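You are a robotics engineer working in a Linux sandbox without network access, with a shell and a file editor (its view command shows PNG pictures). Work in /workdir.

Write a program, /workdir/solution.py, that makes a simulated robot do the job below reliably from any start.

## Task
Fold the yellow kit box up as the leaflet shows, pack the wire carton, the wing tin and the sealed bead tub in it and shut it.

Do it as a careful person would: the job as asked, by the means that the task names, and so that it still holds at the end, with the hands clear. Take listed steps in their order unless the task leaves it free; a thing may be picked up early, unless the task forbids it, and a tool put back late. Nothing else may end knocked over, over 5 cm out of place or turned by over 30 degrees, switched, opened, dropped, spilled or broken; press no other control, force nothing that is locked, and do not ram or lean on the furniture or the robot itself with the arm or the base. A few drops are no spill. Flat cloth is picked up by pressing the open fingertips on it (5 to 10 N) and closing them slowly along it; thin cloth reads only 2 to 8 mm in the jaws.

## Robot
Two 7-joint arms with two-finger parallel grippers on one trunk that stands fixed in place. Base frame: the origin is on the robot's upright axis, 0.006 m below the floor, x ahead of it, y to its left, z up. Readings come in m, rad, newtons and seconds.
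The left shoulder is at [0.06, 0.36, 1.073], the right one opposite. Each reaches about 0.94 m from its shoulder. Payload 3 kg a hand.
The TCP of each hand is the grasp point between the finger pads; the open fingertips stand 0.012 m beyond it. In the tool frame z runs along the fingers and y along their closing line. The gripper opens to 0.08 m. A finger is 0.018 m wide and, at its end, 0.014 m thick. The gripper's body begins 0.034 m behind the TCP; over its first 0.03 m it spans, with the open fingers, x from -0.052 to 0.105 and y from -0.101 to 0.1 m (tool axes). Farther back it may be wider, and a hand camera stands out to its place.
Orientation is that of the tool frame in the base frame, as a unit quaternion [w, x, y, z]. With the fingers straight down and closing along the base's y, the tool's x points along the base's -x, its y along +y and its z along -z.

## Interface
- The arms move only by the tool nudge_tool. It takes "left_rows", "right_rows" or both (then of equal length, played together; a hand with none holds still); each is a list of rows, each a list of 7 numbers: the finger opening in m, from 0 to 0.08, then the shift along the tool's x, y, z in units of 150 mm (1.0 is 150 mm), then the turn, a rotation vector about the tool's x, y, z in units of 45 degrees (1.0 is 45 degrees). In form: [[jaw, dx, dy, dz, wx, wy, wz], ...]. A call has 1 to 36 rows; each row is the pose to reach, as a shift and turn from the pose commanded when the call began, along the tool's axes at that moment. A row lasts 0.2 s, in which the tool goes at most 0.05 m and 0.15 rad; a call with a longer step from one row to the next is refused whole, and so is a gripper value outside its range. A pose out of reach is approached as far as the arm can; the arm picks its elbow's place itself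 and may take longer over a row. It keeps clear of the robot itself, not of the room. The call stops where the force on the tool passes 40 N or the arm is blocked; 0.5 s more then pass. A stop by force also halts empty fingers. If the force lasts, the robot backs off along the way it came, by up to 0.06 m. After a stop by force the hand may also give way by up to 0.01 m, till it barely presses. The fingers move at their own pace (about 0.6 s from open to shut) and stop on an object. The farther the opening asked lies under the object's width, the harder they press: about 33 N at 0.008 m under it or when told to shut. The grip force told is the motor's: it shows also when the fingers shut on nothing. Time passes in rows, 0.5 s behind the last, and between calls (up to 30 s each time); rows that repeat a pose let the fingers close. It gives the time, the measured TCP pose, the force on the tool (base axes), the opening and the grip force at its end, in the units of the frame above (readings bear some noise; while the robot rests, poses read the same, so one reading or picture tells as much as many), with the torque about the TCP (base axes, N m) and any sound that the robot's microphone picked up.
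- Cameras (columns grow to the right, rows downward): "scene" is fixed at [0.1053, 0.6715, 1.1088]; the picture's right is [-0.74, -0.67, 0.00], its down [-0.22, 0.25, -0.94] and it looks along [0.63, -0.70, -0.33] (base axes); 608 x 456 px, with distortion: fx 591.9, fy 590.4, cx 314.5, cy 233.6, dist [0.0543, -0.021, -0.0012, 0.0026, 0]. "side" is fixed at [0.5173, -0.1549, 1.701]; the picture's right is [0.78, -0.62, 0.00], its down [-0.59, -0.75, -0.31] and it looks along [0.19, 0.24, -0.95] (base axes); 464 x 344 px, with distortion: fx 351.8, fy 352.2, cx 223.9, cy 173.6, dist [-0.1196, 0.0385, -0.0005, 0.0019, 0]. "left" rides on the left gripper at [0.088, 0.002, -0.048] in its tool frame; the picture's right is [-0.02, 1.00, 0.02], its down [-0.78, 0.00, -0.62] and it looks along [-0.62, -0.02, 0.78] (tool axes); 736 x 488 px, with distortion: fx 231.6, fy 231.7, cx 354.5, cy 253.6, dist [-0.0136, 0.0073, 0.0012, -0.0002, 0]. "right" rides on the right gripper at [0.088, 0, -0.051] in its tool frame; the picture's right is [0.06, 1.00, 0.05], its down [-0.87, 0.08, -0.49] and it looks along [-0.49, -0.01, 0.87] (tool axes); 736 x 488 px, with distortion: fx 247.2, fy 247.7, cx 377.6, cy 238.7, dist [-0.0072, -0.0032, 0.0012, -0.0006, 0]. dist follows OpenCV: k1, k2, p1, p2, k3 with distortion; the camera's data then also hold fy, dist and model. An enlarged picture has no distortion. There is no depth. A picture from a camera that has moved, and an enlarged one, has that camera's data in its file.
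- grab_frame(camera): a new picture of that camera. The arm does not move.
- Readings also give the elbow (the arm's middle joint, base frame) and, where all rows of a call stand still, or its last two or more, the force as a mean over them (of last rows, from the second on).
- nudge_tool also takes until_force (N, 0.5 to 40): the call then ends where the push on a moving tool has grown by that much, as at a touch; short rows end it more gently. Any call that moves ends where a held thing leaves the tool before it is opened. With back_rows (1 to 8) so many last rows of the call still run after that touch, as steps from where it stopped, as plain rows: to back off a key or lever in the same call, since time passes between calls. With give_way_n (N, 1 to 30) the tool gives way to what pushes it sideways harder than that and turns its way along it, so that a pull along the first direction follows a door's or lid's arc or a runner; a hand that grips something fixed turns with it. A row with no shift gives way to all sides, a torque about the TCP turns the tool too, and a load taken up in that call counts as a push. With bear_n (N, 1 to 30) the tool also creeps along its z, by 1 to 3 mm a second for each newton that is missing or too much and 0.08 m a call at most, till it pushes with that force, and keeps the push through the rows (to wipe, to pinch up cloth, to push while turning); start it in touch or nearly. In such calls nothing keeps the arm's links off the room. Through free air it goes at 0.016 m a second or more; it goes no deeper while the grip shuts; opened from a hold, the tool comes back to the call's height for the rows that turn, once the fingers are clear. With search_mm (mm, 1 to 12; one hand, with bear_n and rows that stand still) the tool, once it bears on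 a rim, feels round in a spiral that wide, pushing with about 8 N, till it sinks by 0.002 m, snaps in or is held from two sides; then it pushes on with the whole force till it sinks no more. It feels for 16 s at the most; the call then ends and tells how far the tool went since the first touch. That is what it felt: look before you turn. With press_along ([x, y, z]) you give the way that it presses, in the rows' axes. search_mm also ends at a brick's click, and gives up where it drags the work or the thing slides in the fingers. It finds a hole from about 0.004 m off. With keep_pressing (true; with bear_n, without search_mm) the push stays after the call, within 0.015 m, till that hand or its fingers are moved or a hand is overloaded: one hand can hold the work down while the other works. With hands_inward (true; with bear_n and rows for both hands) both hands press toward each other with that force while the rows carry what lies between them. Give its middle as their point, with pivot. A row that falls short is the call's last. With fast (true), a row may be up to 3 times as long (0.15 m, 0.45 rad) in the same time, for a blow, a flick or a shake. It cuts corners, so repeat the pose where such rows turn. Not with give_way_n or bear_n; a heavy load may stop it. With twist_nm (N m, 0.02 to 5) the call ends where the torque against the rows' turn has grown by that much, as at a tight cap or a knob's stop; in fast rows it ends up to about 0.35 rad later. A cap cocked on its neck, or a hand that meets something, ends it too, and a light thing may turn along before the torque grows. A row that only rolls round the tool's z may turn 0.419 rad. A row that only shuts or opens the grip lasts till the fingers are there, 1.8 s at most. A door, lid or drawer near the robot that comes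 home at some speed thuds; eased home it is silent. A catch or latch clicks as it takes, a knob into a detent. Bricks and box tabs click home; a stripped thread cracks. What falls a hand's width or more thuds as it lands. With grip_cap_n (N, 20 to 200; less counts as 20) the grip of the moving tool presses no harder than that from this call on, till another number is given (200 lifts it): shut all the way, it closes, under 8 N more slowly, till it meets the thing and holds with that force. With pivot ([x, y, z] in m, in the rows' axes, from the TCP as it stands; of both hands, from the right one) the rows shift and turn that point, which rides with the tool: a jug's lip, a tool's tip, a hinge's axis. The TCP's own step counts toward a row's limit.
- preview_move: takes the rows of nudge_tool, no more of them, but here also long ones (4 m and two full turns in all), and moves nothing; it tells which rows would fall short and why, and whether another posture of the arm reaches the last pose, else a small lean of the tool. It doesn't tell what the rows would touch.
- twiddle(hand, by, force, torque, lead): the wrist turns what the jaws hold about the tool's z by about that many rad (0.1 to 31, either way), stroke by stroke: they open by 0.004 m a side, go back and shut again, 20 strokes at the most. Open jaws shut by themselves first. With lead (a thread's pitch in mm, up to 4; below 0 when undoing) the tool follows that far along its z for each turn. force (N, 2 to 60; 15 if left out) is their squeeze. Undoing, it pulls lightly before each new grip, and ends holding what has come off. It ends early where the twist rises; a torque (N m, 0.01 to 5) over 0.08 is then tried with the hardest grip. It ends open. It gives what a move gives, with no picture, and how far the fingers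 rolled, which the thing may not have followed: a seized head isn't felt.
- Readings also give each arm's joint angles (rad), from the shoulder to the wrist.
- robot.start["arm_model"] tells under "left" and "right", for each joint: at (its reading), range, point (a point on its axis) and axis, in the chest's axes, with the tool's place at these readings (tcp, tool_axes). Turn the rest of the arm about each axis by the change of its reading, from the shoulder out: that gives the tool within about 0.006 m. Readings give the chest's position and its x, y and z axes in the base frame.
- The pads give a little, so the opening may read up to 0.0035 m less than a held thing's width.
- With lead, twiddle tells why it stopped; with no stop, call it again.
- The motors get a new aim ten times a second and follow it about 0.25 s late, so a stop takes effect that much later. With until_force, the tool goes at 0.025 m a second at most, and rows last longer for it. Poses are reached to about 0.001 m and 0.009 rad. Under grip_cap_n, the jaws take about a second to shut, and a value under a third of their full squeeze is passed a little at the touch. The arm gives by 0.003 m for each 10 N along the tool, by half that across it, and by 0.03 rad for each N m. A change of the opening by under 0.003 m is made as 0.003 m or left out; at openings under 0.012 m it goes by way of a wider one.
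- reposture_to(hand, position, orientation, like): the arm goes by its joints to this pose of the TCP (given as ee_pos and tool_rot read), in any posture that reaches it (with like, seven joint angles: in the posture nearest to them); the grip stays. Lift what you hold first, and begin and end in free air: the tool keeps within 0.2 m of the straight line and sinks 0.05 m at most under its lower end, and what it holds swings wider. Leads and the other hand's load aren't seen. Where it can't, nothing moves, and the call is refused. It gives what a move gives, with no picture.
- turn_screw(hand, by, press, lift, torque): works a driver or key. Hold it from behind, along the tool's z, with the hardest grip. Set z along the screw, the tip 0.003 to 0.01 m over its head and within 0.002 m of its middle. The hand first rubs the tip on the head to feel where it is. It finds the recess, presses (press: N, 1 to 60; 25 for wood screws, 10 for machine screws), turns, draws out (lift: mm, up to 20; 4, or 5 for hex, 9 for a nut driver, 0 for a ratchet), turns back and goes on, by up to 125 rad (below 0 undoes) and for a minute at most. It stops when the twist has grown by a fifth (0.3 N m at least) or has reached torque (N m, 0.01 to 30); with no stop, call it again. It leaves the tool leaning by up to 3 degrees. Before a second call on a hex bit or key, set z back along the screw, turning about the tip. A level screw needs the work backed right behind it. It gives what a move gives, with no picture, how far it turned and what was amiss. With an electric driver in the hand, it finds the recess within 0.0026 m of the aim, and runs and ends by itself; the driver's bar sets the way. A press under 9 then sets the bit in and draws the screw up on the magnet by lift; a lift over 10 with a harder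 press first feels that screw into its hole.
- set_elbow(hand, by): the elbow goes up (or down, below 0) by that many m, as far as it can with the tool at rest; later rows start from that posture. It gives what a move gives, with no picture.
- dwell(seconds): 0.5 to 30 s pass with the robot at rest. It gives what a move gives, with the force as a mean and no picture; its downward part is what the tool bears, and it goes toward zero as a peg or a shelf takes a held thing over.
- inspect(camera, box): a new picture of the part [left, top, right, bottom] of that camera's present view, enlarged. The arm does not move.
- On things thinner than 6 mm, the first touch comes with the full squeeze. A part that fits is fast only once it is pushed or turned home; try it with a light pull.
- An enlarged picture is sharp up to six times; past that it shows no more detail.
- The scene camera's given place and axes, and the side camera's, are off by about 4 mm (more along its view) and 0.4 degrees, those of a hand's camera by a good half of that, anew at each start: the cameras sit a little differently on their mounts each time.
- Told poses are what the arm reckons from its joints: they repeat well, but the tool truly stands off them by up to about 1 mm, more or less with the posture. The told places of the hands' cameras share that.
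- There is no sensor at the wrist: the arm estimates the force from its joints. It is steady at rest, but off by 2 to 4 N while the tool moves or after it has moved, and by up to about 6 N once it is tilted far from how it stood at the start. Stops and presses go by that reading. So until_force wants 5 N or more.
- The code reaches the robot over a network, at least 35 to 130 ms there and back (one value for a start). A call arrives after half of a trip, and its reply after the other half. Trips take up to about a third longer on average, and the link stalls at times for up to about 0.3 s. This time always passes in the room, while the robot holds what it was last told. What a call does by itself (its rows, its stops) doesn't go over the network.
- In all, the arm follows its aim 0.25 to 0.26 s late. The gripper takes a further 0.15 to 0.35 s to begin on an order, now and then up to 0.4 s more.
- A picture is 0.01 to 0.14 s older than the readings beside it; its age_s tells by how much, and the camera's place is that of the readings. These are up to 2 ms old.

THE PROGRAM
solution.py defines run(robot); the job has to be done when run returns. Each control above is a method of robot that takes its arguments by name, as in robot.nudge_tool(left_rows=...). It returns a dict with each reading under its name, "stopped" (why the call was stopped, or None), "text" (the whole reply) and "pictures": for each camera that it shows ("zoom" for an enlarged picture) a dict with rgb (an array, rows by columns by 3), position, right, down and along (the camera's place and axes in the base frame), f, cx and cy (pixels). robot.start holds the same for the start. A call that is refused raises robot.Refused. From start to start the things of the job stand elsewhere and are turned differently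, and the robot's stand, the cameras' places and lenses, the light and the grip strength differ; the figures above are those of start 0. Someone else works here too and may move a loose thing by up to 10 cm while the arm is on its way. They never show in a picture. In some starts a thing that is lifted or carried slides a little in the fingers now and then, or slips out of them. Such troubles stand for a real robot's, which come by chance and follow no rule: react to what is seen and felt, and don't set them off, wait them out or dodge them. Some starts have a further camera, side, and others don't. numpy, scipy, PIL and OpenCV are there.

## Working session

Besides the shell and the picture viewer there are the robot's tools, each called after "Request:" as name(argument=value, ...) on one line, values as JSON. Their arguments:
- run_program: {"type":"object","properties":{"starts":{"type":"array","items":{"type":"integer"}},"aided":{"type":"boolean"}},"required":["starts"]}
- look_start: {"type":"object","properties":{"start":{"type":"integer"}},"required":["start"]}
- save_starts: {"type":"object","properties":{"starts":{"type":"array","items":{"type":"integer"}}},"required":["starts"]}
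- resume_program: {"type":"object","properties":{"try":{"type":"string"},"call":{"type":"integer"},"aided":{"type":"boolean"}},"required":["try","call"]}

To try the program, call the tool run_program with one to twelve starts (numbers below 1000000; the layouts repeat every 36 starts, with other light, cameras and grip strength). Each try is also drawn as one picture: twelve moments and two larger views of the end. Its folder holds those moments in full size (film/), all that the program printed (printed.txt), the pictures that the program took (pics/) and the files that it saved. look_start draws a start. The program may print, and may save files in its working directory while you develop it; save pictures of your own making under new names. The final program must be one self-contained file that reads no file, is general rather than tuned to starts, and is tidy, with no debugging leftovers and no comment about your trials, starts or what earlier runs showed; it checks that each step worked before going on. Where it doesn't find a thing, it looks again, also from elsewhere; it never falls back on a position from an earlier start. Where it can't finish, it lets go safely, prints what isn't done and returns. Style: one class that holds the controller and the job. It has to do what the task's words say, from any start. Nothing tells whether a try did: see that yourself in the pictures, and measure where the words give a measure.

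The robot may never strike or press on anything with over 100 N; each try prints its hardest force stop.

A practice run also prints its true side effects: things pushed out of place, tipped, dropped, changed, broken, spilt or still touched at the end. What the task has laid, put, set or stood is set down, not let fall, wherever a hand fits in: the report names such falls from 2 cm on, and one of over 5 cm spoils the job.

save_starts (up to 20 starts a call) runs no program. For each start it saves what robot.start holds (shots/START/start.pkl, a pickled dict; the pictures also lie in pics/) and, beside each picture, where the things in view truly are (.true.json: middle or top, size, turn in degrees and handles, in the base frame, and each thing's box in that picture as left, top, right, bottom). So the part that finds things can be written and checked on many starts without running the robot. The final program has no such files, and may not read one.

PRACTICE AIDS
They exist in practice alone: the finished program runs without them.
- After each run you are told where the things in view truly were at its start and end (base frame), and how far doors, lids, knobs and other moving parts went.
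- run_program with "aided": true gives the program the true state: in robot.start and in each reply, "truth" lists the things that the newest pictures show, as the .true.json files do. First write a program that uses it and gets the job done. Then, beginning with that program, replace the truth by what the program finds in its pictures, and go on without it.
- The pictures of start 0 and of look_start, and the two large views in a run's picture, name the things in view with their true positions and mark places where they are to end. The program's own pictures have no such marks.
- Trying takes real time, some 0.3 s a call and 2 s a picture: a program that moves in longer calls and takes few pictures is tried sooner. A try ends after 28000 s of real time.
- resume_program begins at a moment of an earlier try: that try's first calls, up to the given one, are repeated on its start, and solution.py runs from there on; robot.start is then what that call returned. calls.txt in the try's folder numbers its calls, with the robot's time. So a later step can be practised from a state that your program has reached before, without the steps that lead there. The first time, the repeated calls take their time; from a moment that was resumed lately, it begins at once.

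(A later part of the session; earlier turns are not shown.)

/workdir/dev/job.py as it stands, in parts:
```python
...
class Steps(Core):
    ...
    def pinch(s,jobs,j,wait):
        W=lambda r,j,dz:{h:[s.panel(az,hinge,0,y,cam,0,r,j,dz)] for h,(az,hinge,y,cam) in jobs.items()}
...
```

```bash
cd /workdir && cat dev/core.py && cat dev/B dev/D && ls dev
```

```text
import numpy as np
from scipy.optimize import least_squares
from scipy.spatial.transform import Rotation as Rot
A=lambda *v: np.array(v if len(v)>1 else v[0],float)
np.set_printoptions(precision=1,suppress=True,linewidth=200)
def Rz(a): return Rot.from_euler('z',a,degrees=True).as_matrix()
def Ry(a): return Rot.from_euler('y',a,degrees=True).as_matrix()
def Rx(a): return Rot.from_euler('x',a,degrees=True).as_matrix()
sin=lambda a:np.sin(np.radians(a)); cos=lambda a:np.cos(np.radians(a))
wrap=lambda a,m=0:(a-m+180)%360-180+m
FLIP=np.diag([1.,-1,-1]); UP=A(0,0,1)
HANDS=('left','right'); SIDE={'left':1,'right':-1}; OTHER={'left':'right','right':'left'}
def aim(cam,lean=0,toward=0): return Rz(toward)@Ry(lean)@Rz(cam-toward)@FLIP
def log(*a):
    with open('log.txt','a') as f: print(*a,file=f)
MODEL={"left": {"at": [0.2042, -0.16266, 0.09966, 2.49181, 0.02217, 0.81228, 0.28693], "range": [[-2.86234, 2.86234], [-1.72788, 1.72788], [-2.86234, 2.86234], [0.10472, 3.03687], [-2.86234, 2.86234], [-0.57596, 3.12414], [-3.64774, 2.07694]], "point": [[0.06, 0.36, 0.0], [0.06, 0.36, 0.0], [0.0099, 0.3704, 0.3118], [0.0876, 0.3459, 0.3251], [0.4087, 0.2491, 0.1207], [0.4087, 0.2491, 0.1207], [0.493, 0.2242, 0.0136]], "axis": [[0.0, 0.0, -1.0], [0.2028, 0.9792, 0.0], [0.1585, -0.0328, -0.9868], [0.2979, 0.9545, 0.0161], [-0.6958, 0.2056, 0.6882], [0.2833, 0.959, 0.0], [0.0005, -0.0001, 1.0]], "tcp": [0.493, 0.2242, -0.0864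], "tool_axes": [[-1.0, 0.0003, 0.0005], [0.0003, 1.0, 0.0001], [-0.0005, 0.0001, -1.0]]}, "right": {"at": [0.01658, 0.03142, 0.01117, 2.2033, -0.00052, 0.9074, 0.0288], "range": [[-2.86234, 2.86234], [-1.72788, 1.72788], [-2.86234, 2.86234], [0.10472, 3.03687], [-2.86234, 2.86234], [-0.57596, 3.12414], [-3.64774, 2.07694]], "point": [[0.06, -0.36, 0.0], [0.06, -0.36, 0.0], [0.0699, -0.3598, 0.3158], [0.1523, -0.3576, 0.3133], [0.5055, -0.3477, 0.1416], [0.5055, -0.3477, 0.1416], [0.5934, -0.3453, 0.0346]], "axis": [[0.0, 0.0, 1.0], [-0.0165, 0.9999, 0.0], [0.0314, 0.0005, 0.9995], [-0.0276, 0.9996, 0.0004], [0.7873, 0.022, -0.6161], [-0.028, 0.9996, -0.0001], [-0.0004, -0.0001, -1.0]], "tcp": [0.5934, -0.3453, -0.0654], "tool_axes": [[-1.0, 0.0008, 0.0004], [0.0008, 1.0, -0.0001], [-0.0004, -0.0001, -1.0]]}}
HULL=A([(x,g*y,z) for g in(-1,0,1) for x,y,z in((20,101,-34),(-20,101,-34),(31,101,-60),(-31,101,-60),(-52,18,-34),(-52,18,-64),(105,22,-40),(105,22,-64))])
BOXES=A([((0,0,-72),(29,101,38)),((-26,0,-58),(26,18,24)),((88,0,-70),(17,22,35)),((0,0,-180),(42,42,75))])
SKIN=np.concatenate([c+np.stack(np.meshgrid(*[np.linspace(-k,k,int(k/7)+2) for k in e]),-1).reshape(-1,3) for c,e in BOXES])
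def clear(a,b):
    X=(a[0]+SKIN@a[1].T-b[0])@b[1]
    return np.linalg.norm(np.maximum(abs(X[:,None]-BOXES[:,0])-BOXES[:,1],0),axis=2).min()
class Halt(Exception): pass
class Core:
    def __init__(s,robot):
        s.r=robot; s.last=robot.start; s.cmd={}; s.truth={}; s.take(robot.start)
        for h in HANDS: s.cmd[h]=s.meas(h)
        s.jaw={h:(0 if s.last[h+'_finger_force']>8 else min(80,max(0,1000*s.last[h+'_opening']))) for h in HANDS}
        s.model=robot.start.get('arm_model') or MODEL; s.chest=A(robot.start['chest position'])
        s.table=745.4; s.edge=A(487,80); s.edge_yaw=0.
    def take(s,r):
        if 'left_ee_pos' in r: s.last=r
        for t in r.get('truth',[]) or []: s.truth[t['name']]=t
        return r
    def meas(s,h):
        w,x,y,z=s.last[h+'_tool_rot']; return 1000*A(s.last[h+'_ee_pos']),Rot.from_quat([x,y,z,w]).as_matrix()
    def go(s,W,step=30,turn=.14,quiet=False,**kw):
        P={h:[] for h in W}; cur={h:(*s.cmd[h],s.jaw[h]) for h in W}
        for i in range(len(next(iter(W.values())))):
            k=max(1,*(int(np.ceil(max(np.linalg.norm(W[h][i][0]-cur[h][0])/step,Rot.from_matrix(cur[h][1].T@W[h][i][1]).magnitude()/turn))) for h in W))
            for h in W:
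                p,R,j=W[h][i]; p0,R0,j0=cur[h]; rv=Rot.from_matrix(R0.T@R).as_rotvec(); j=j0 if j is None else j
                P[h]+=[(p0+u*(p-p0),R0@Rot.from_rotvec(rv*u).as_matrix(),j) for u in np.arange(1,k+1)/k]; cur[h]=(p,R,j)
        N=len(next(iter(P.values())))
        gap=min(clear(*(P[h][i][:2] if h in P else s.cmd[h] for h in HANDS)) for i in range(N))
        if gap<18: log('GAP %.0f'%gap)
        if gap<1: raise Halt('gap')
        for h in P:
            for p,R,j in P[h]:
                X=p+HULL@R.T; bad=(X[:,2]<s.table+1)&((X[:,:2]-s.edge)@Rz(s.edge_yaw)[:2,0]>-4)
                if bad.any(): raise Halt(f'table {h} {HULL[bad]} {X[bad]}')
        for a in range(0,N,36):
            args={}
            for h in W:
                p0,R0=s.cmd[h]
                args[h+'_rows']=[[j/1000,*map(float,R0.T@(p-p0)/150),*map(float,Rot.from_matrix(R0.T@R).as_rotvec()/(np.pi/4))] for p,R,j in P[h][a:a+36]]
            r=s.take(s.r.nudge_tool(**args,**kw)); far='out of reach' in r['text']
            for h in W:
                p,R,j=P[h][min(N,a+36)-1]; s.cmd[h]=(p,R); s.jaw[h]=j; e=s.meas(h)[0]-p
                ex=[l[:200] for l in r['text'].split('\n') if 'lick' in l or not l.startswith(('left_','right_','chest','time','stop','left joints','right joints'))]
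                if not quiet or ex or r['stopped']: log(f" {h[0]} e={e} F={A(r[h+'_contact_force'])} o={r[h+'_opening']*1000:.1f}/{r[h+'_finger_force']:.0f}",(r['stopped'] or '')[:120],*ex)
                if r['stopped'] or far or 'bear_n' in kw: s.cmd[h]=s.meas(h)
            if far or r['stopped'] and 'until_force' not in kw and 'held thing' not in r['stopped']: raise Halt(r['stopped'] or 'reach')
            if r['stopped']: break
        return r
    def split(s,h,R):
        z=-R[:,2]; ax=np.cross(UP,z); n=np.linalg.norm(ax); tilt=ax/max(n,1e-9)*np.arctan2(n,z[2])
        x=Rot.from_rotvec(-tilt).apply(R[:,0]); return tilt,wrap(np.degrees(np.arctan2(x[1],x[0])),180-62*SIDE[h])
    def check(s,h,path):
        p0,R0=s.cmd[h]
        T=s.r.preview_move(**{h+'_rows':[[.03,*map(float,R0.T@(p-p0)/150),*map(float,Rot.from_matrix(R0.T@R).as_rotvec()/(np.pi/4))] for p,R,j in path]})['text']; s.why=T
        return '.' if 'every row' in T else 'B' if "robot's body" in T else 'S' if 'stretched' in T else 'O' if 'other arm' in T else T.split('joint ')[1][0] if 'joint ' in T else 'x'
    def fly(s,h,pose,over=110): s.go({h:s.route(h,pose,over)},step=45,quiet=True)
    def route(s,h,pose,over=110):
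        p,R,j=pose; p0,R0=s.cmd[h]; z=s.table+over
        a,b=A(*p0[:2],max(p0[2],z)),A(*p[:2],max(p[2],z)); (t0,y0),(t1,y1)=s.split(h,R0),s.split(h,R)
        n=int(1+abs(y1-y0)/40+np.linalg.norm(t1-t0)/.7)
        return [(a,R0,None)]+[(a+u*(b-a),Rot.from_rotvec(t0+u*(t1-t0)).as_matrix()@aim(y0+u*(y1-y0)),j) for u in np.arange(1,n+1)/n]+[pose]
    def posture(s,h,p,R):
        m=s.model[h]; axes=A(m['axis']); pts=1000*(A(m['point'])+s.chest); tcp=1000*(A(m['tcp'])+s.chest); lo,hi=A(m['range']).T
        def miss(q):
            t,M=tcp,A(m['tool_axes']).T
            for J,c in list(zip(Rot.from_rotvec(axes*(q-m['at'])[:,None]).as_matrix(),pts))[::-1]: t,M=c+J@(t-c),J@M
            return np.r_[(t-p)/300,Rot.from_matrix(R@M.T).as_rotvec(),.02*q[2]]
        az=np.arctan2(*(p-200*R[:,2]-pts[0])[1::-1]); w=(Rot.from_euler('ZY',[az,2.6]).inv()*Rot.from_matrix(R)).as_euler('ZYZ')
        az,w=-SIDE[h]*az,w*(-SIDE[h],1,-SIDE[h])
        w[2]=np.radians(wrap(np.degrees(w[2]),-45))
        return least_squares(miss,np.clip([az,.3,0,2.3,*w],lo+.1,hi-.1),bounds=(lo+.05,hi-.05)).x
    def move(s,h,pose,over=150):
        p,R,j=pose; p0,R0=s.cmd[h]; z=s.table+over; b=A(*p[:2],max(p[2],z))
        s.go({h:[(A(*p0[:2],max(p0[2],z)),R0,j)]},step=45,quiet=True)
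        x,y,z,w=map(float,Rot.from_matrix(R).as_quat()); q=s.posture(h,b,R)
        s.take(s.r.reposture_to(hand=h,position=(b/1000).tolist(),orientation=[w,x,y,z],like=q.tolist())); s.cmd[h]=(b,R)
        if abs(q-s.last[h+'_joint angles']).max()>.1: log('POSTURE',q.round(2).tolist()); s.q(h)
        if abs(q-s.last[h+'_joint angles']).max()>.6 or abs(q[2])>1: raise Halt('posture')
        if b[2]>p[2]: s.go({h:[pose]},step=40,quiet=True)
    def park(s,h):
        g=SIDE[h]; s.move(h,(A(520,s.c[1]*.5+g*330,s.table+230),aim(180-60*g),80))
    def q(s,*hs):
        for h in hs or HANDS: log('   q',h[0],np.round(s.last[h+'_joint angles'],2).tolist(),np.round(1000*A(s.last[h+'_elbow'])))
    def at(s,x,y,z=0): return A(*s.c,s.table)+Rz(s.yaw)@A(x,y,z)
    def pose(s,p,R,j=None,o=(0,0,12)):
        R=Rz(s.yaw)@R; return s.at(*p)-R@A(o),R,j
    def ang(s,cam=None):
        r=s.take(s.r.grab_frame(camera=cam)) if cam else s.last; T=r.get('truth') or []
        log('   ANG',cam or '',' '.join(sorted(''.join(w[0] for w in t['name'][15:].split())+'=%.0f'%t['now'] for t in T if 'now' in t and abs(t['now'])>.9)),*[(*t['centre'],t['yaw'],t['tilt']) for t in T if t['name']=='yellow kit box'])
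    def locate(s,cam='side'):
        s.ang(cam); t=s.truth['yellow kit box']; s.c=1000*A(t['centre'][:2]); s.yaw=t['yaw']
    def wait(s,t): s.take(s.r.dwell(seconds=t))
def run(robot):
    j=Job(robot)
    try: j.locate(); j.main()
    except Halt as e: log('HALT',e); j.q()
    for c in('scene','side','left','right'): j.ang(c)
#!/bin/bash
cd /workdir; printf "class Job(Steps):\n    def main(s): $1\n" > dev/m.py; cat dev/core.py dev/job.py dev/m.py > solution.py
#!/usr/bin/env python3
"""compact log: only changed angles, only notable forces"""
import sys,glob,re,time
d=sorted(glob.glob('/workdir/runs/*'))[-1] if len(sys.argv)<3 else glob.glob('/workdir/runs/'+sys.argv[2]+'*')[0]
last={}; out=[]
for l in open(d+'/log.txt'):
    l=l.rstrip()
    if l.startswith('   q'): continue
    if 'ANG' in l:
        kv=dict(re.findall(r'(\w+)=(-?\d+)',l)); m=re.search(r'\(.*\)',l)
        ch=[f'{k}={v}' for k,v in kv.items() if abs(int(v)-last.get(k,0))>1]
        for c in ch: last[c.split('=')[0]]=int(c.split('=')[1])
        if m:
            p=eval(m[0]); q=last.get('p')
            if not q or max(abs(a-b)*w for a,b,w in zip(p,q,(1000,1000,1000,1,1)))>2.1: last['p']=p; ch.append(m[0].replace(' ',''))
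        if ch: out.append('  | '+' '.join(ch))
        continue
    m=re.match(r' (\w) e=\[(.*?)\] F=\[(.*?)\] o=(\S+) ?(.*)',l)
    if m:
        n=lambda s:sum(float(x)**2 for x in s.split())**.5
        out.append(f'\n{m[1]} e{n(m[2]):.0f} F{n(m[3]):.0f} o{m[4]} '+re.sub(r'stopped in row \d+ \(\w+ hand\): |; the commanded.*?measured( one)?|\(the readings.*?\); th','',m[5])[:200])
    else: out.append('\n'+l[:260])
print(d,time.strftime('%T')); print('\n'.join(''.join(out).split('\n')[-int((sys.argv+[100])[1]):]))
B
D
L
V
core.py
e1.py
e2.py
e3.py
e4.py
e5.py
e6.py
e7.py
e8.py
j1.py
j2.py
j3.py
j4.py
job.py
kin.py
lib0.py
m.py
mont.py
rect.py
util.py
```

```bash
cd /workdir && cat dev/job.py
```

```text
ITEMS=('wire carton','wing tin','sealed bead tub')
class Steps(Core):
    def T(s,u,v): return s.edge+Rz(s.edge_yaw)[:2,:2]@A(u,v)
    def uv(s,p): return Rz(-s.edge_yaw)[:2,:2]@(p[:2]-s.edge)
    def items(s): return [s.uv(1000*A(s.truth[n]['centre'])) for n in ITEMS if n in s.truth]
    def drag(s,h,com,yaw):
        for i in range(10):
            d=com-s.at(0,51)[:2]; a=wrap(yaw-s.yaw)
            if np.linalg.norm(d)<10 and abs(a)<6: return
            ex=Rz(s.yaw)[:2,0]; rho2=190.**2; r=A(-61,132)
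            k=np.linalg.solve([rho2/(rho2+r*r),-r/(rho2+r*r)],[d@ex,np.radians(a)])
            n=int(np.argmax(abs(k)))
            if k[0]*k[1]<0 and abs(k).min()>12 and k[n]*(d@ex)<.5*abs(k[n])*min(abs(k[n]),80): n=1-n
            d=(d+(k[n]-d@ex)*ex)/.9; d*=min(1,90/np.linalg.norm(d)); log('drag',n,k,d)
            c0=s.at(0,51+r[n])[:2]-d*.3
            P=lambda u,z:(A(*(c0+u*d),s.table+z+12),aim(130),0)
            s.fly(h,P(0,12),35); s.go({h:[P(0,7),P(0,4.5),P(0,2.5),P(0,.5),P(0,.5),P(1,.5),P(1,.5),P(1,20)]},step=15,quiet=True); s.locate(None)
    def wall(s,g,a,y,cam,dg=0,r=35,j=0,hinge=76.5,dz=0):
        return s.pose((g*(hinge+r*cos(a)),y,1.5+r*sin(a)+dz),Ry(g*(90-a))@aim(cam,dg,cam),j,(0,0,0))
    def grip(s,h,j,n=1):
        s.go({h:[(*s.cmd[h],j)]*n},quiet=j>0)
    def carry(s,h,stops):
        p,R=s.cmd[h]; p=Rz(-s.yaw)@(p-s.at(0,0)); R=Rz(-s.yaw)@R; path=[]
        for com,yaw in stops:
            c0,y0=s.at(0,51)[:2],s.yaw; n=int(abs(yaw-y0)/5)+1
            for u in np.arange(1,n+1)/n:
                s.yaw=y0+u*(yaw-y0); s.c=c0+u*(com-c0)-51*Rz(s.yaw)[:2,1]; path.append(s.pose(p+2*UP,R,None,(0,0,0)))
        s.go({h:path+[s.pose(p,R,None,(0,0,0))]},step=15)
    def leave(s,h,j=30,back=45):
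        s.grip(h,j); p,R=s.cmd[h]; s.go({h:[(p-back*R[:,2],R,j)]},quiet=True)
    def sides(s):
        s.park('right'); it=s.items()
        vr=max(v+np.sqrt(max(0,280**2-(u-55)**2)) for u,v in it); vF=max(max(v for u,v in it)+185,s.uv(A(500,20))[1])
        com=s.T(55,vr); al=np.degrees(np.arctan2(com[1]-360,com[0]-170))
        s.drag('left',com,np.clip(s.yaw,min(al+35,32),35)); s.locate()
        s.fly('left',s.wall(-1,15,42,90,r=68,j=40,dz=-8)); s.go({'left':[s.wall(-1,15,42,90,j=40)]}); s.grip('left',0)
        s.go({'left':[s.wall(-1,a,42,90) for a in np.linspace(15,121,16)]}); s.ang('scene'); s.wait(15)
        s.go({'left':[s.wall(-1,a,42,90) for a in np.linspace(121,78,7)]})
        s.carry('left',[(com,s.edge_yaw-90),(s.T(51,vF),s.edge_yaw-90)]); s.leave('left'); s.park('left'); s.locate()
        W=lambda a,**k:s.wall(1,a,k.pop('y',-50),-90,22,**k)
        s.fly('right',W(5,r=70,j=30,y=-64,dz=-3)); s.go({'right':[W(5,j=30)]}); s.grip('right',0)
        s.go({'right':[W(a) for a in np.linspace(5,119,17)]}); s.ang('scene'); s.wait(15)
        s.go({'right':[W(a) for a in np.linspace(119,75,7)]}); s.leave('right'); s.locate()
    def hold(s,h,a,y=0):
        g=-SIDE[h]; s.move(h,s.wall(g,a,y,90,r=75,j=36)); s.go({h:[s.wall(g,a,y,90,j=36,r=30)]},quiet=True); s.grip(h,0)
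    def tip(s,h,a,y=0,j=0): s.go({h:[s.wall(-SIDE[h],a,y,90,r=30,j=j)]},turn=.1)
    def ears(s):
        for g,h in((-1,'left'),(1,'right')):
            o=OTHER[h]; s.hold(o,70)
            if g>0:
                s.tip(o,88)
                Q=lambda a,r=37:s.pose((g*(76.5+r*cos(a)+1.5*sin(a)),45,1.5+r*sin(a)-1.5*cos(a)),Ry(g*33)@aim(90-90*g),0,(-9,0,12))
                s.move(h,Q(42,48)); s.go({h:[Q(a,r) for a,r in((55,42),(70,39),(85,36),(100,34),(112,34),(124,35),(131,36),(137,37))]},step=9); s.ang(h); s.wait(15)
                s.go({h:[Q(a) for a in(120,100,80,60)]},quiet=True); s.ang(); s.tip(o,70)
            for f in(1,-1):
                P=lambda u,v,z=16:s.pose((g*(77.5-u),f*(68.5+v),z),Ry(g*10)@Rx(-f*18)@aim(90-90*g),0)
                (s.move if f>0>g else s.fly)(h,P(-22,50,65),150 if f>0>g else 80); s.go({h:[P(-22,50),P(12,48),P(26,32),P(34,15),P(38,0)]},step=12); s.ang()
                s.go({h:[P(32,-13),P(22-3*f,-22)]},step=8); s.ang(); s.wait(10)
                s.go({h:[P(38,0),P(38,32),P(38,32,62),P(-22,32,65)]},quiet=True); s.ang()
            if g<0: s.leave(o); s.park(o); s.locate()
    def panel(s,az,hinge,a,y,cam,dg=0,r=35,j=0,dz=0):
        return s.pose(Rz(az)@A(hinge+r*cos(a),y,1.5+r*sin(a)+dz),Rz(az)@Ry(90-a)@aim(cam,dg,cam),j,(0,0,0))
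    def raise_front(s):
        h='right'; s.grip('left',30); s.tip('left',70,45,30); s.grip('left',0); s.tip('left',87,45)
        W=lambda a,y=60,r=76,**k:s.panel(-90,71.7,a,y,-90,-80,r,**k)
        s.move(h,W(0,105,88,j=30)); s.go({h:[W(0,j=30)]}); s.grip(h,0); s.q()
        s.go({h:[W(a) for a in np.linspace(0,99,15)]}); s.ang('scene'); s.wait(8)
        s.go({h:[W(a) for a in np.linspace(99,58,7)]}); s.leave(h); s.ang(); s.park(h)
        s.carry('left',[(s.T(95,s.uv(s.c)[1]+45),s.edge_yaw-40)]); s.locate()
    def front(s):
        h,g='right',1
        def P(y,z,l,j=36,x=50): return s.pose((g*x,y-14-j/2,z),Ry(g*l)@aim(90+90*g),j)
        s.move(h,P(-140,76,25)); s.go({h:[P(-110,82,25),P(-85,87,25),P(-69,88,25)]},step=12); s.ang('scene'); s.q()
        s.go({h:[P(-69+33*sin(a),52+33*cos(a)+4,25) for a in range(20,51,10)]},step=8); s.ang('scene')
        s.go({h:[P(-69+33*sin(a),52+33*cos(a)+4,25) for a in range(60,91,10)]+[P(-27,54,25)]},step=8); s.ang('scene'); s.q()
        s.go({h:[P(-27,42,25)]},step=5); s.ang('scene')
        s.leave('left'); s.park('left'); s.ang('scene')
        s.go({h:[P(-27,35,0,x=42),P(-26,20,0,x=42)]},step=5); s.ang('scene')
        for j,z in((27,18),(18,16),(0,16)): s.go({h:[P(-60+max(j,10)+(j-max(j,10))/2,z,0,j,x=42)]},step=5); s.ang(h)
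        s.wait(1); s.ang(h); s.leave(h,40,60); s.locate()
        P=lambda z:s.pose((0,-68,z),aim(180),0); s.go({h:[P(70),P(55)]},quiet=True)
        for z in(48,45,42): s.go({h:[P(z)]},step=2); s.ang()
        s.go({h:[P(70)]},quiet=True); s.ang()
    def crease(s,h,az,hinge,y,cam,top=102,wait=6):
        W=lambda a,r=28,**k:s.panel(az,hinge,a,y,cam,0,r,**k)
        s.move(h,W(4,65,j=30,dz=-4)); s.go({h:[W(4,j=30,dz=-2)]},quiet=True); s.grip(h,0); s.q(h)
        s.go({h:[W(a) for a in np.linspace(4,top,16)]}); s.ang('scene'); s.wait(wait)
        s.go({h:[W(a) for a in np.linspace(top,58,7)]},quiet=True); s.leave(h); s.ang()
    def pinch(s,jobs,j,wait):
        W=lambda r,j,dz:{h:[s.panel(az,hinge,0,y,cam,0,r,j,dz)] for h,(az,hinge,y,cam) in jobs.items()}
        for h,p in W(40,44,2).items(): s.move(h,p[0])
        s.go(W(0,44,2),step=6); s.ang(); s.go(W(0,28,2)); s.ang(); s.go(W(-4,28,11),step=4); s.ang(); s.go(W(-22,28,11),step=6); s.ang('scene')
        for k in (22,j): s.go(W(-22,k,k/2-2)); s.ang()
        s.wait(wait); s.go(W(-22,28,11),quiet=True); s.go(W(-22,60,16),quiet=True); s.go(W(40,60,16),quiet=True); s.ang('scene')
    def flap(s):
        h='right'; P=lambda z,j:s.pose((15,-69,z),aim(180),j); v=s.uv(s.c)[1]+45
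        s.fly(h,P(65,34)); s.go({h:[P(16,34)]},quiet=True); s.grip(h,0)
        s.carry(h,[(s.T(35,v),s.edge_yaw+25)]); s.locate()
        s.crease('left',90,249.7,30,90); s.locate(); s.pinch({'left':(90,249.7,30,90)},13,15); s.park('left')
        s.carry(h,[(s.T(75,v-20),s.edge_yaw+90)]); s.leave(h,34,60); s.park(h); s.locate()
    def wings(s):
        J={'left':(0,72,195,90),'right':(180,72,-195,-90)}
        for h in J: s.crease(h,*J[h]); s.park(h); s.locate()
        s.pinch(J,16,15)
        for h in J: s.park(h)
        s.locate()
    def lidpt(s,b,l,r,n):
        a=b+l; return 71.7+45*cos(b)+r*cos(a)+n*sin(a),1.5+45*sin(b)+r*sin(a)-n*cos(a)
    def back(s):
        h='right'; P=lambda z,j:s.pose((-15,-69,z),aim(180),j)
        if s.jaw[h]: s.move(h,P(65,34)); s.go({h:[P(16,34)]},quiet=True); s.grip(h,0)
        h='left'
        P=lambda b,l,x=50:s.pose((x,*s.lidpt(b,l,80,22)),Rx(b+l)@Ry(80)@aim(90),0)
        s.move(h,P(-6,0,100)); s.go({h:[P(-6,0)]+[P(a,a/5) for a in range(0,93,4)]},step=15); s.ang('scene'); s.q(h); s.wait(12)
        s.go({h:[P(a,0) for a in range(90,39,-10)]+[P(40,0,110)]},quiet=True); s.park(h); s.leave('right',34,60); s.park('right'); s.locate()
    def shut(s):
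        h='right'; P=lambda z:s.pose((-68,-35,z),Ry(-78)@aim(0),0,(-9,0,12))
        s.move(h,P(58)); s.go({h:[P(47)]},step=5,quiet=True); s.go({h:[P(36)]},step=2); s.ang()
        h='left'
        P=lambda b,l,x=45,r=105:s.pose((x,*s.lidpt(b,l,r,1.5+9*abs(cos(b+l))+18*abs(sin(b+l)))),Ry(80)@aim(180),0)
        s.move(h,P(40,0,110)); s.go({h:[P(40,0)]+[P(a,0) for a in range(45,91,5)]},step=15); s.ang()
        for l in (20,40,55,65,72):
            s.go({h:[P(90,l)]},step=6); s.ang('right' if l>50 else None)
        p,R=s.cmd['right']; s.go({'right':[(p+20*UP,R,0),(p+20*UP-40*R[:,2],R,0)]},quiet=True); s.ang()
        for l in (78,84,88,90,92):
            s.go({h:[P(90,l)]},step=3); s.ang()
        s.ang('right'); s.wait(15); p,R=s.cmd[h]; s.go({h:[(p+60*UP,R,0)]},step=6); s.ang('right'); s.park(h); s.park('right'); s.locate()
```

```bash
cd /workdir && ls runs/044_start16 && wc -l runs/044_start16/calls.txt && sed -n 1,400p runs/044_start16/calls.txt | cut -c1-60 | awk 'NR>150' | paste - - - | cut -c1-200 | tail -60
```

```text
calls.txt
film
film.png
log.txt
pics
printed.txt
solution.py
262 runs/044_start16/calls.txt
151 345.3 s grab_frame	152 346.3 s nudge_tool	153 348.5 s reposture_to
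154 350.1 s nudge_tool	155 352.1 s nudge_tool	156 353.1 s nudge_tool
157 354.3 s nudge_tool	158 355.8 s nudge_tool	159 355.9 s grab_frame
160 357.3 s nudge_tool	161 358.1 s nudge_tool	162 373.8 s dwell
163 375.1 s nudge_tool	164 376.4 s nudge_tool	165 377.6 s nudge_tool
166 377.7 s grab_frame	167 379.0 s nudge_tool	168 381.8 s reposture_to
169 385.5 s nudge_tool	170 386.7 s nudge_tool	171 387.7 s nudge_tool
172 389.3 s nudge_tool	173 392.3 s reposture_to	174 392.4 s grab_frame
175 393.6 s nudge_tool	176 396.3 s reposture_to	177 397.7 s nudge_tool
178 398.8 s nudge_tool	179 400.0 s nudge_tool	180 403.9 s nudge_tool
181 404.0 s grab_frame	182 410.6 s dwell	183 412.7 s nudge_tool
184 413.9 s nudge_tool	185 414.9 s nudge_tool	186 416.5 s nudge_tool
187 418.8 s reposture_to	188 418.9 s grab_frame	189 420.4 s nudge_tool
190 423.6 s reposture_to	191 425.0 s nudge_tool	192 426.0 s nudge_tool
193 427.3 s nudge_tool	194 431.2 s nudge_tool	195 431.3 s grab_frame
196 438.0 s dwell	197 440.2 s nudge_tool	198 441.4 s nudge_tool
199 442.4 s nudge_tool	200 443.9 s nudge_tool	201 446.6 s reposture_to
202 446.7 s grab_frame	203 448.1 s nudge_tool	204 450.9 s reposture_to
205 452.4 s nudge_tool	206 453.6 s nudge_tool	207 457.0 s reposture_to
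208 458.4 s nudge_tool	209 460.5 s nudge_tool	210 461.5 s nudge_tool
211 462.7 s nudge_tool	212 463.9 s nudge_tool	213 464.0 s grab_frame
214 465.5 s nudge_tool	215 466.8 s nudge_tool	216 482.5 s dwell
217 483.9 s nudge_tool	218 485.2 s nudge_tool	219 486.4 s nudge_tool
220 486.5 s grab_frame	221 487.8 s nudge_tool	222 490.6 s reposture_to
223 491.8 s nudge_tool	224 495.3 s reposture_to	225 495.4 s grab_frame
226 496.8 s nudge_tool	227 499.7 s reposture_to	228 501.0 s nudge_tool
229 502.0 s nudge_tool	230 503.4 s nudge_tool	231 505.2 s nudge_tool
232 508.1 s reposture_to	233 509.7 s nudge_tool	234 515.9 s nudge_tool
235 516.1 s grab_frame	236 528.7 s dwell	237 532.3 s nudge_tool
238 533.8 s nudge_tool	239 536.5 s reposture_to	240 537.7 s nudge_tool
241 538.7 s nudge_tool	242 540.3 s nudge_tool	243 543.3 s reposture_to
244 543.4 s grab_frame	245 544.8 s nudge_tool	246 547.9 s reposture_to
247 549.3 s nudge_tool	248 550.5 s nudge_tool	249 552.4 s nudge_tool
250 554.2 s nudge_tool	251 557.0 s reposture_to	252 558.0 s nudge_tool
253 561.6 s nudge_tool	254 563.6 s nudge_tool	255 565.6 s nudge_tool
256 567.2 s nudge_tool	257 567.4 s grab_frame	258 568.7 s nudge_tool
259 568.8 s grab_frame	260 568.9 s grab_frame	261 569.0 s grab_frame
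262 569.2 s grab_frame		
```

```bash
cd /workdir && dev/D 60 044
```

```text
/workdir/runs/044_start16 11:19:49
l e0 F1 o2.7/42 
r e1 F1 o0.0/33   | ls=70 rbe=114 rs=85
r e0 F1 o0.0/33   | rbe=160 rs=73  | rbe=96
r e1 F1 o0.0/32   | rfe=113 rs=86
r e0 F1 o0.0/33   | rfe=152 rs=78  | rfe=90
l e1 F1 o29.9/0 
l e1 F1 o2.7/42 
l e1 F2 o2.7/42 
r e1 F2 o29.9/0 
r e1 F2 o2.7/42 
r e2 F9 o2.7/42   | fw=91 iw=2 lfe=91 ls=87 wt=7 (0.503,0.049,0.747,-94.0,0)
r e1 F3 o2.7/42   | fw=51 lfe=84 (0.499,0.049,0.747,-95.0,0)
l e1 F3 o2.7/43   | (0.549,0.054,0.747,-40.0,0)
r e1 F2 o36.0/0   | fw=90 lfe=90 wt=3
r e1 F6 o35.7/0   | iw=13 rfe=95 wt=31
r e2 F6 o35.7/0   | iw=18 lfe=93 rfe=98 rs=85 wt=68
r e3 F8 o36.0/0   | iw=28 rfe=96 rs=89 wt=81  | iw=21 ls=89 rfe=94 wt=89
r e3 F5 o36.0/0   | iw=37 lfe=91 rfe=92 wt=98 (0.546,0.058,0.747,-40.0,0)
r e1 F4 o27.5/1   | fw=88 iw=55 rfe=90 wt=94
r e2 F5 o19.7/8   | iw=72 wt=90
r e2 F6 o9.2/42   | fw=90 iw=107 wt=74  | iw=104
r e1 F4 o0.0/31   | iw=99 wt=80
r e4 F9 o0.0/31  heard: click, click
r e7 F16 o0.0/30 
r e1 F2 o9.5/42 
r e0 F2 o9.5/42   | wt=82 (0.543,0.056,0.747,25.0,0)
l e1 F8 o2.7/42 
l e1 F5 o2.7/42   | lf=101  | lf=58
l e1 F4 o43.9/0   | lf=116
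l e1 F6 o28.2/2   | lf=125
l e2 F3 o27.9/0   | l=3
l e0 F5 o27.9/1   | lf=138
l e1 F8 o22.4/2   | lf=147
l e1 F7 o12.9/2 the held thing left the tool  | lf=164  | lf=98
r e1 F1 o9.5/42   | (0.613,0.082,0.747,90.0,0)
l e1 F7 o2.7/42 
l e0 F4 o2.7/42   | rlw=101  | rlw=58
r e1 F2 o2.7/42 
r e1 F3 o2.7/42   | iw=97 llw=101  | llw=58
l e2 F4 o43.9/0 
r e1 F3 o43.9/0   | l=-2 llw=114 rlw=115
l e1 F5 o28.6/2 
r e1 F2 o28.6/3   | llw=117 rlw=118 (0.617,0.084,0.753,90.0,2)
l e2 F3 o27.9/0 
r e2 F3 o27.9/1   | llw=122 rlw=123 (0.615,0.084,0.747,90.0,0)
l e1 F3 o28.6/2 
r e1 F2 o28.2/1   | llw=135 rlw=136 (0.615,0.09,0.747,89.0,0)
l e1 F5 o25.5/19 
r e2 F3 o20.7/2   | llw=145 rlw=93 (0.615,0.09,0.751,89.0,3)
l e1 F9 o22.8/37 
r e2 F6 o16.7/3   | llw=171 rlw=99 (0.615,0.09,0.759,89.0,8)  | llw=103 rlw=71 (0.616,0.086,0.747,91.0,0)
r e0 F1 o9.5/42 
l e1 F6 o0.0/33   | l=19
r e8 F15 o0.0/32   | bw=42
l e1 F4 o0.0/32   | l=12
l e0 F4 o0.0/32   | l=18
l e1 F5 o0.0/31   | l=37 (0.619,0.088,0.748,90.0,1)
l e7 F24 o0.0/32   | l=43 lbe=97 rlw=69 (0.627,0.088,0.747,85.0,0)
l e21 F6 o0.0/0 the force on the tool passed its limit at 47 N e
HALT stopped in row 4 (left hand): the force on the tool passed its limit at 47 N (the readings are from after the stop); the commanded pose is now the measured one  | lbe=100 (0.637,0.089,0.747,79.0,0)
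```

```bash
cd /workdir && python3 - <<'E'
t=open('dev/job.py').read()
t=t.replace("def pinch(s,jobs,j,wait):","def pinch(s,jobs,j,wait,d=-22):").replace("W(-22,","W(d,").replace("s.pinch(J,16,15)","s.pinch(J,16,15,-29)")
open('dev/job.py','w').write(t)
E
dev/B "s.pinch({'left':(0,72,195,90),'right':(180,72,-195,-90)},16,15,-29); s.park('left'); s.park('right'); s.locate(); s.back(); s.shut()"
```

```text
(no output)
```

Request:
resume_program(try="044_start16", call=202, aided=true)

```text
start 16: the program ran to its end; ended at 569 s after 61 calls; force stops 1, the hardest at 45 N; side effects: kit box lid is still touched; kit box left side is still touched; picture: runs/045_start16/film.png
truly, at the start (base frame, m): yellow kit box middle [0.682, 0.075, 0.747], turned -1.0 degrees; wire carton middle [0.741, -0.137, 0.754], turned 63.0 degrees; yellow kit box inside top [0.682, 0.077, 0.749], turned -1.0 degrees; wing tin middle [0.661, -0.159, 0.754], turned 122.0 degrees; sealed bead tub middle [0.562, -0.139, 0.756], turned 136.0 degrees; round punch middle [0.571, -0.302, 0.774], turned -73.0 degrees; round punch middle [0.612, -0.29, 0.774], turned -73.0 degrees; round punch middle [0.654, -0.277, 0.774], turned -73.0 degrees; yellow kit box left back ear middle [0.585, 0.171, 0.747], turned to 0.0 degrees (shut 90.0, open 0.0); yellow kit box left lid wing middle [0.597, 0.263, 0.747], turned to 0.0 degrees (shut 90.0, open 0.0); round punch middle [0.695, -0.265, 0.774], turned -73.0 degrees; guide plate middle [0.609, -0.454, 0.753], turned -91.0 degrees; punch stand middle [0.674, -0.271, 0.753], turned -73.0 degrees; round punch middle [0.736, -0.253, 0.774], turned -73.0 degrees; cutter die middle [0.721, -0.437, 0.771], turned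 -97.0 degrees; yellow kit box left side middle [0.582, 0.077, 0.747], turned to -0.0 degrees (shut 90.0, open 0.0)
truly, at the end (base frame, m): yellow kit box middle [0.634, 0.085, 0.747], turned 81.0 degrees; wire carton middle [0.741, -0.137, 0.754], turned 63.0 degrees; yellow kit box inside top [0.633, 0.086, 0.749], turned 81.0 degrees; wing tin middle [0.661, -0.159, 0.754], turned 122.0 degrees; sealed bead tub middle [0.562, -0.139, 0.756], turned 136.0 degrees; yellow kit box left side middle [0.622, 0.009, 0.77], turned to 89.4 degrees (shut 90.0, open 0.0); yellow kit box right lid wing middle [0.636, 0.164, 0.831], turned to 69.7 degrees (shut 90.0, open 0.0); yellow kit box left front ear middle [0.694, 0.027, 0.77], turned to 89.6 degrees (shut 90.0, open 0.0); yellow kit box left lid wing middle [0.613, 0.02, 0.831], turned to 103.3 degrees (shut 90.0, open 0.0); yellow kit box lid middle [0.61, 0.089, 0.84], turned to 43.0 degrees (shut 90.0, open 0.0); yellow kit box lid flap middle [0.667, 0.08, 0.874], turned to 98.2 degrees (shut 90.0, open 0.0); yellow kit box wall top middle [0.702, 0.075, 0.793], turned to 81.5 degrees (shut 90.0, open 0.0); yellow kit box inner wall middle [0.698, 0.075, 0.771], turned to 97.5 degrees (shut 90.0, open 0.0); yellow kit box front wall middle [0.705, 0.074, 0.77], turned to 89.4 degrees (shut 90.0, open 0.0); yellow kit box left back ear middle [0.563, 0.044, 0.77], turned to 100.3 degrees (shut 90.0, open 0.0); yellow kit box right side middle [0.647, 0.161, 0.77], turned to 88.4 degrees (shut 90.0, open 0.0)
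truly, parts that move: yellow kit box left back ear turns from 90 (shut) to 0 (open) degrees: 0 at the start, 0 to 157.7 on the way, 100.3 at the end; yellow kit box left lid wing turns from 90 (shut) to 0 (open) degrees: 0 at the start, 0 to 172 on the way, 103.3 at the end; yellow kit box left side turns from 90 (shut) to 0 (open) degrees: -0 at the start, -0 to 90.3 on the way, 89.4 at the end; yellow kit box right front ear turns from 90 (shut) to 0 (open) degrees: 0.1 at the start, 0 to 152 on the way, 89.6 at the end; yellow kit box right side turns from 90 (shut) to 0 (open) degrees: 69.9 at the start, 69.5 to 134.5 on the way, 88.4 at the end; yellow kit box front wall turns from 90 (shut) to 0 (open) degrees: 0.1 at the start, -1.7 to 90.8 on the way, 89.4 at the end; yellow kit box wall top turns from 90 (shut) to 0 (open) degrees: -0 at the start, -0.2 to 97.9 on the way, 81.5 at the end; yellow kit box inner wall turns from 90 (shut) to 0 (open) degrees: -0 at the start, -0.2 to 106.9 on the way, 97.5 at the end
```

```bash
cd /workdir && dev/D 60
```

```text
/workdir/runs/045_start16 11:29:38
  | rbe=95 rlw=58 rs=89 (0.613,0.083,0.747,90.0,0)
l e2 F4 o43.9/0 
r e1 F2 o43.9/0   | l=-2 lbe=94 lf=98 lfe=90 llw=112 ls=89 rfe=90 rlw=116
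l e1 F5 o28.6/1 
r e1 F2 o28.6/2   | bw=-2 llw=115 rlw=120 (0.616,0.085,0.753,90.0,2)
l e1 F3 o28.2/0 
r e2 F3 o27.9/0   | llw=118 rlw=127 (0.615,0.086,0.747,90.0,0)
l e1 F4 o28.2/0 
r e1 F2 o28.6/2   | iw=97 llw=136 rlw=90
l e0 F7 o25.8/17 
r e2 F3 o20.7/2   | llw=152 rlw=92 (0.616,0.084,0.751,90.0,3)
l e2 F10 o22.8/37 
r e3 F7 o15.6/3   | llw=172 rlw=98 (0.615,0.084,0.759,89.0,8)  | llw=104 rlw=71 (0.617,0.082,0.747,91.0,0)
r e1 F2 o9.5/43 
l e1 F5 o0.0/32   | fw=90 l=19 wt=82
POSTURE [0.15, -0.11, -0.0, 2.47, 0.0, 0.78, -0.89]
r e8 F15 o0.0/32   | bw=42
l e0 F4 o0.0/32   | l=12
l e1 F4 o0.0/33   | l=18
l e1 F5 o0.0/33   | l=36 (0.62,0.084,0.748,90.0,0)
l e7 F24 o0.0/32   | l=43 lbe=97 rlw=69 (0.628,0.085,0.747,85.0,0)
l e23 F9 o0.0/0 the force on the tool passed its limit at 45 N e
HALT stopped in row 4 (left hand): the force on the tool passed its limit at 45 N (the readings are from after the stop); the commanded pose is now the measured one  | lbe=100 (0.634,0.085,0.747,81.0,0)
```

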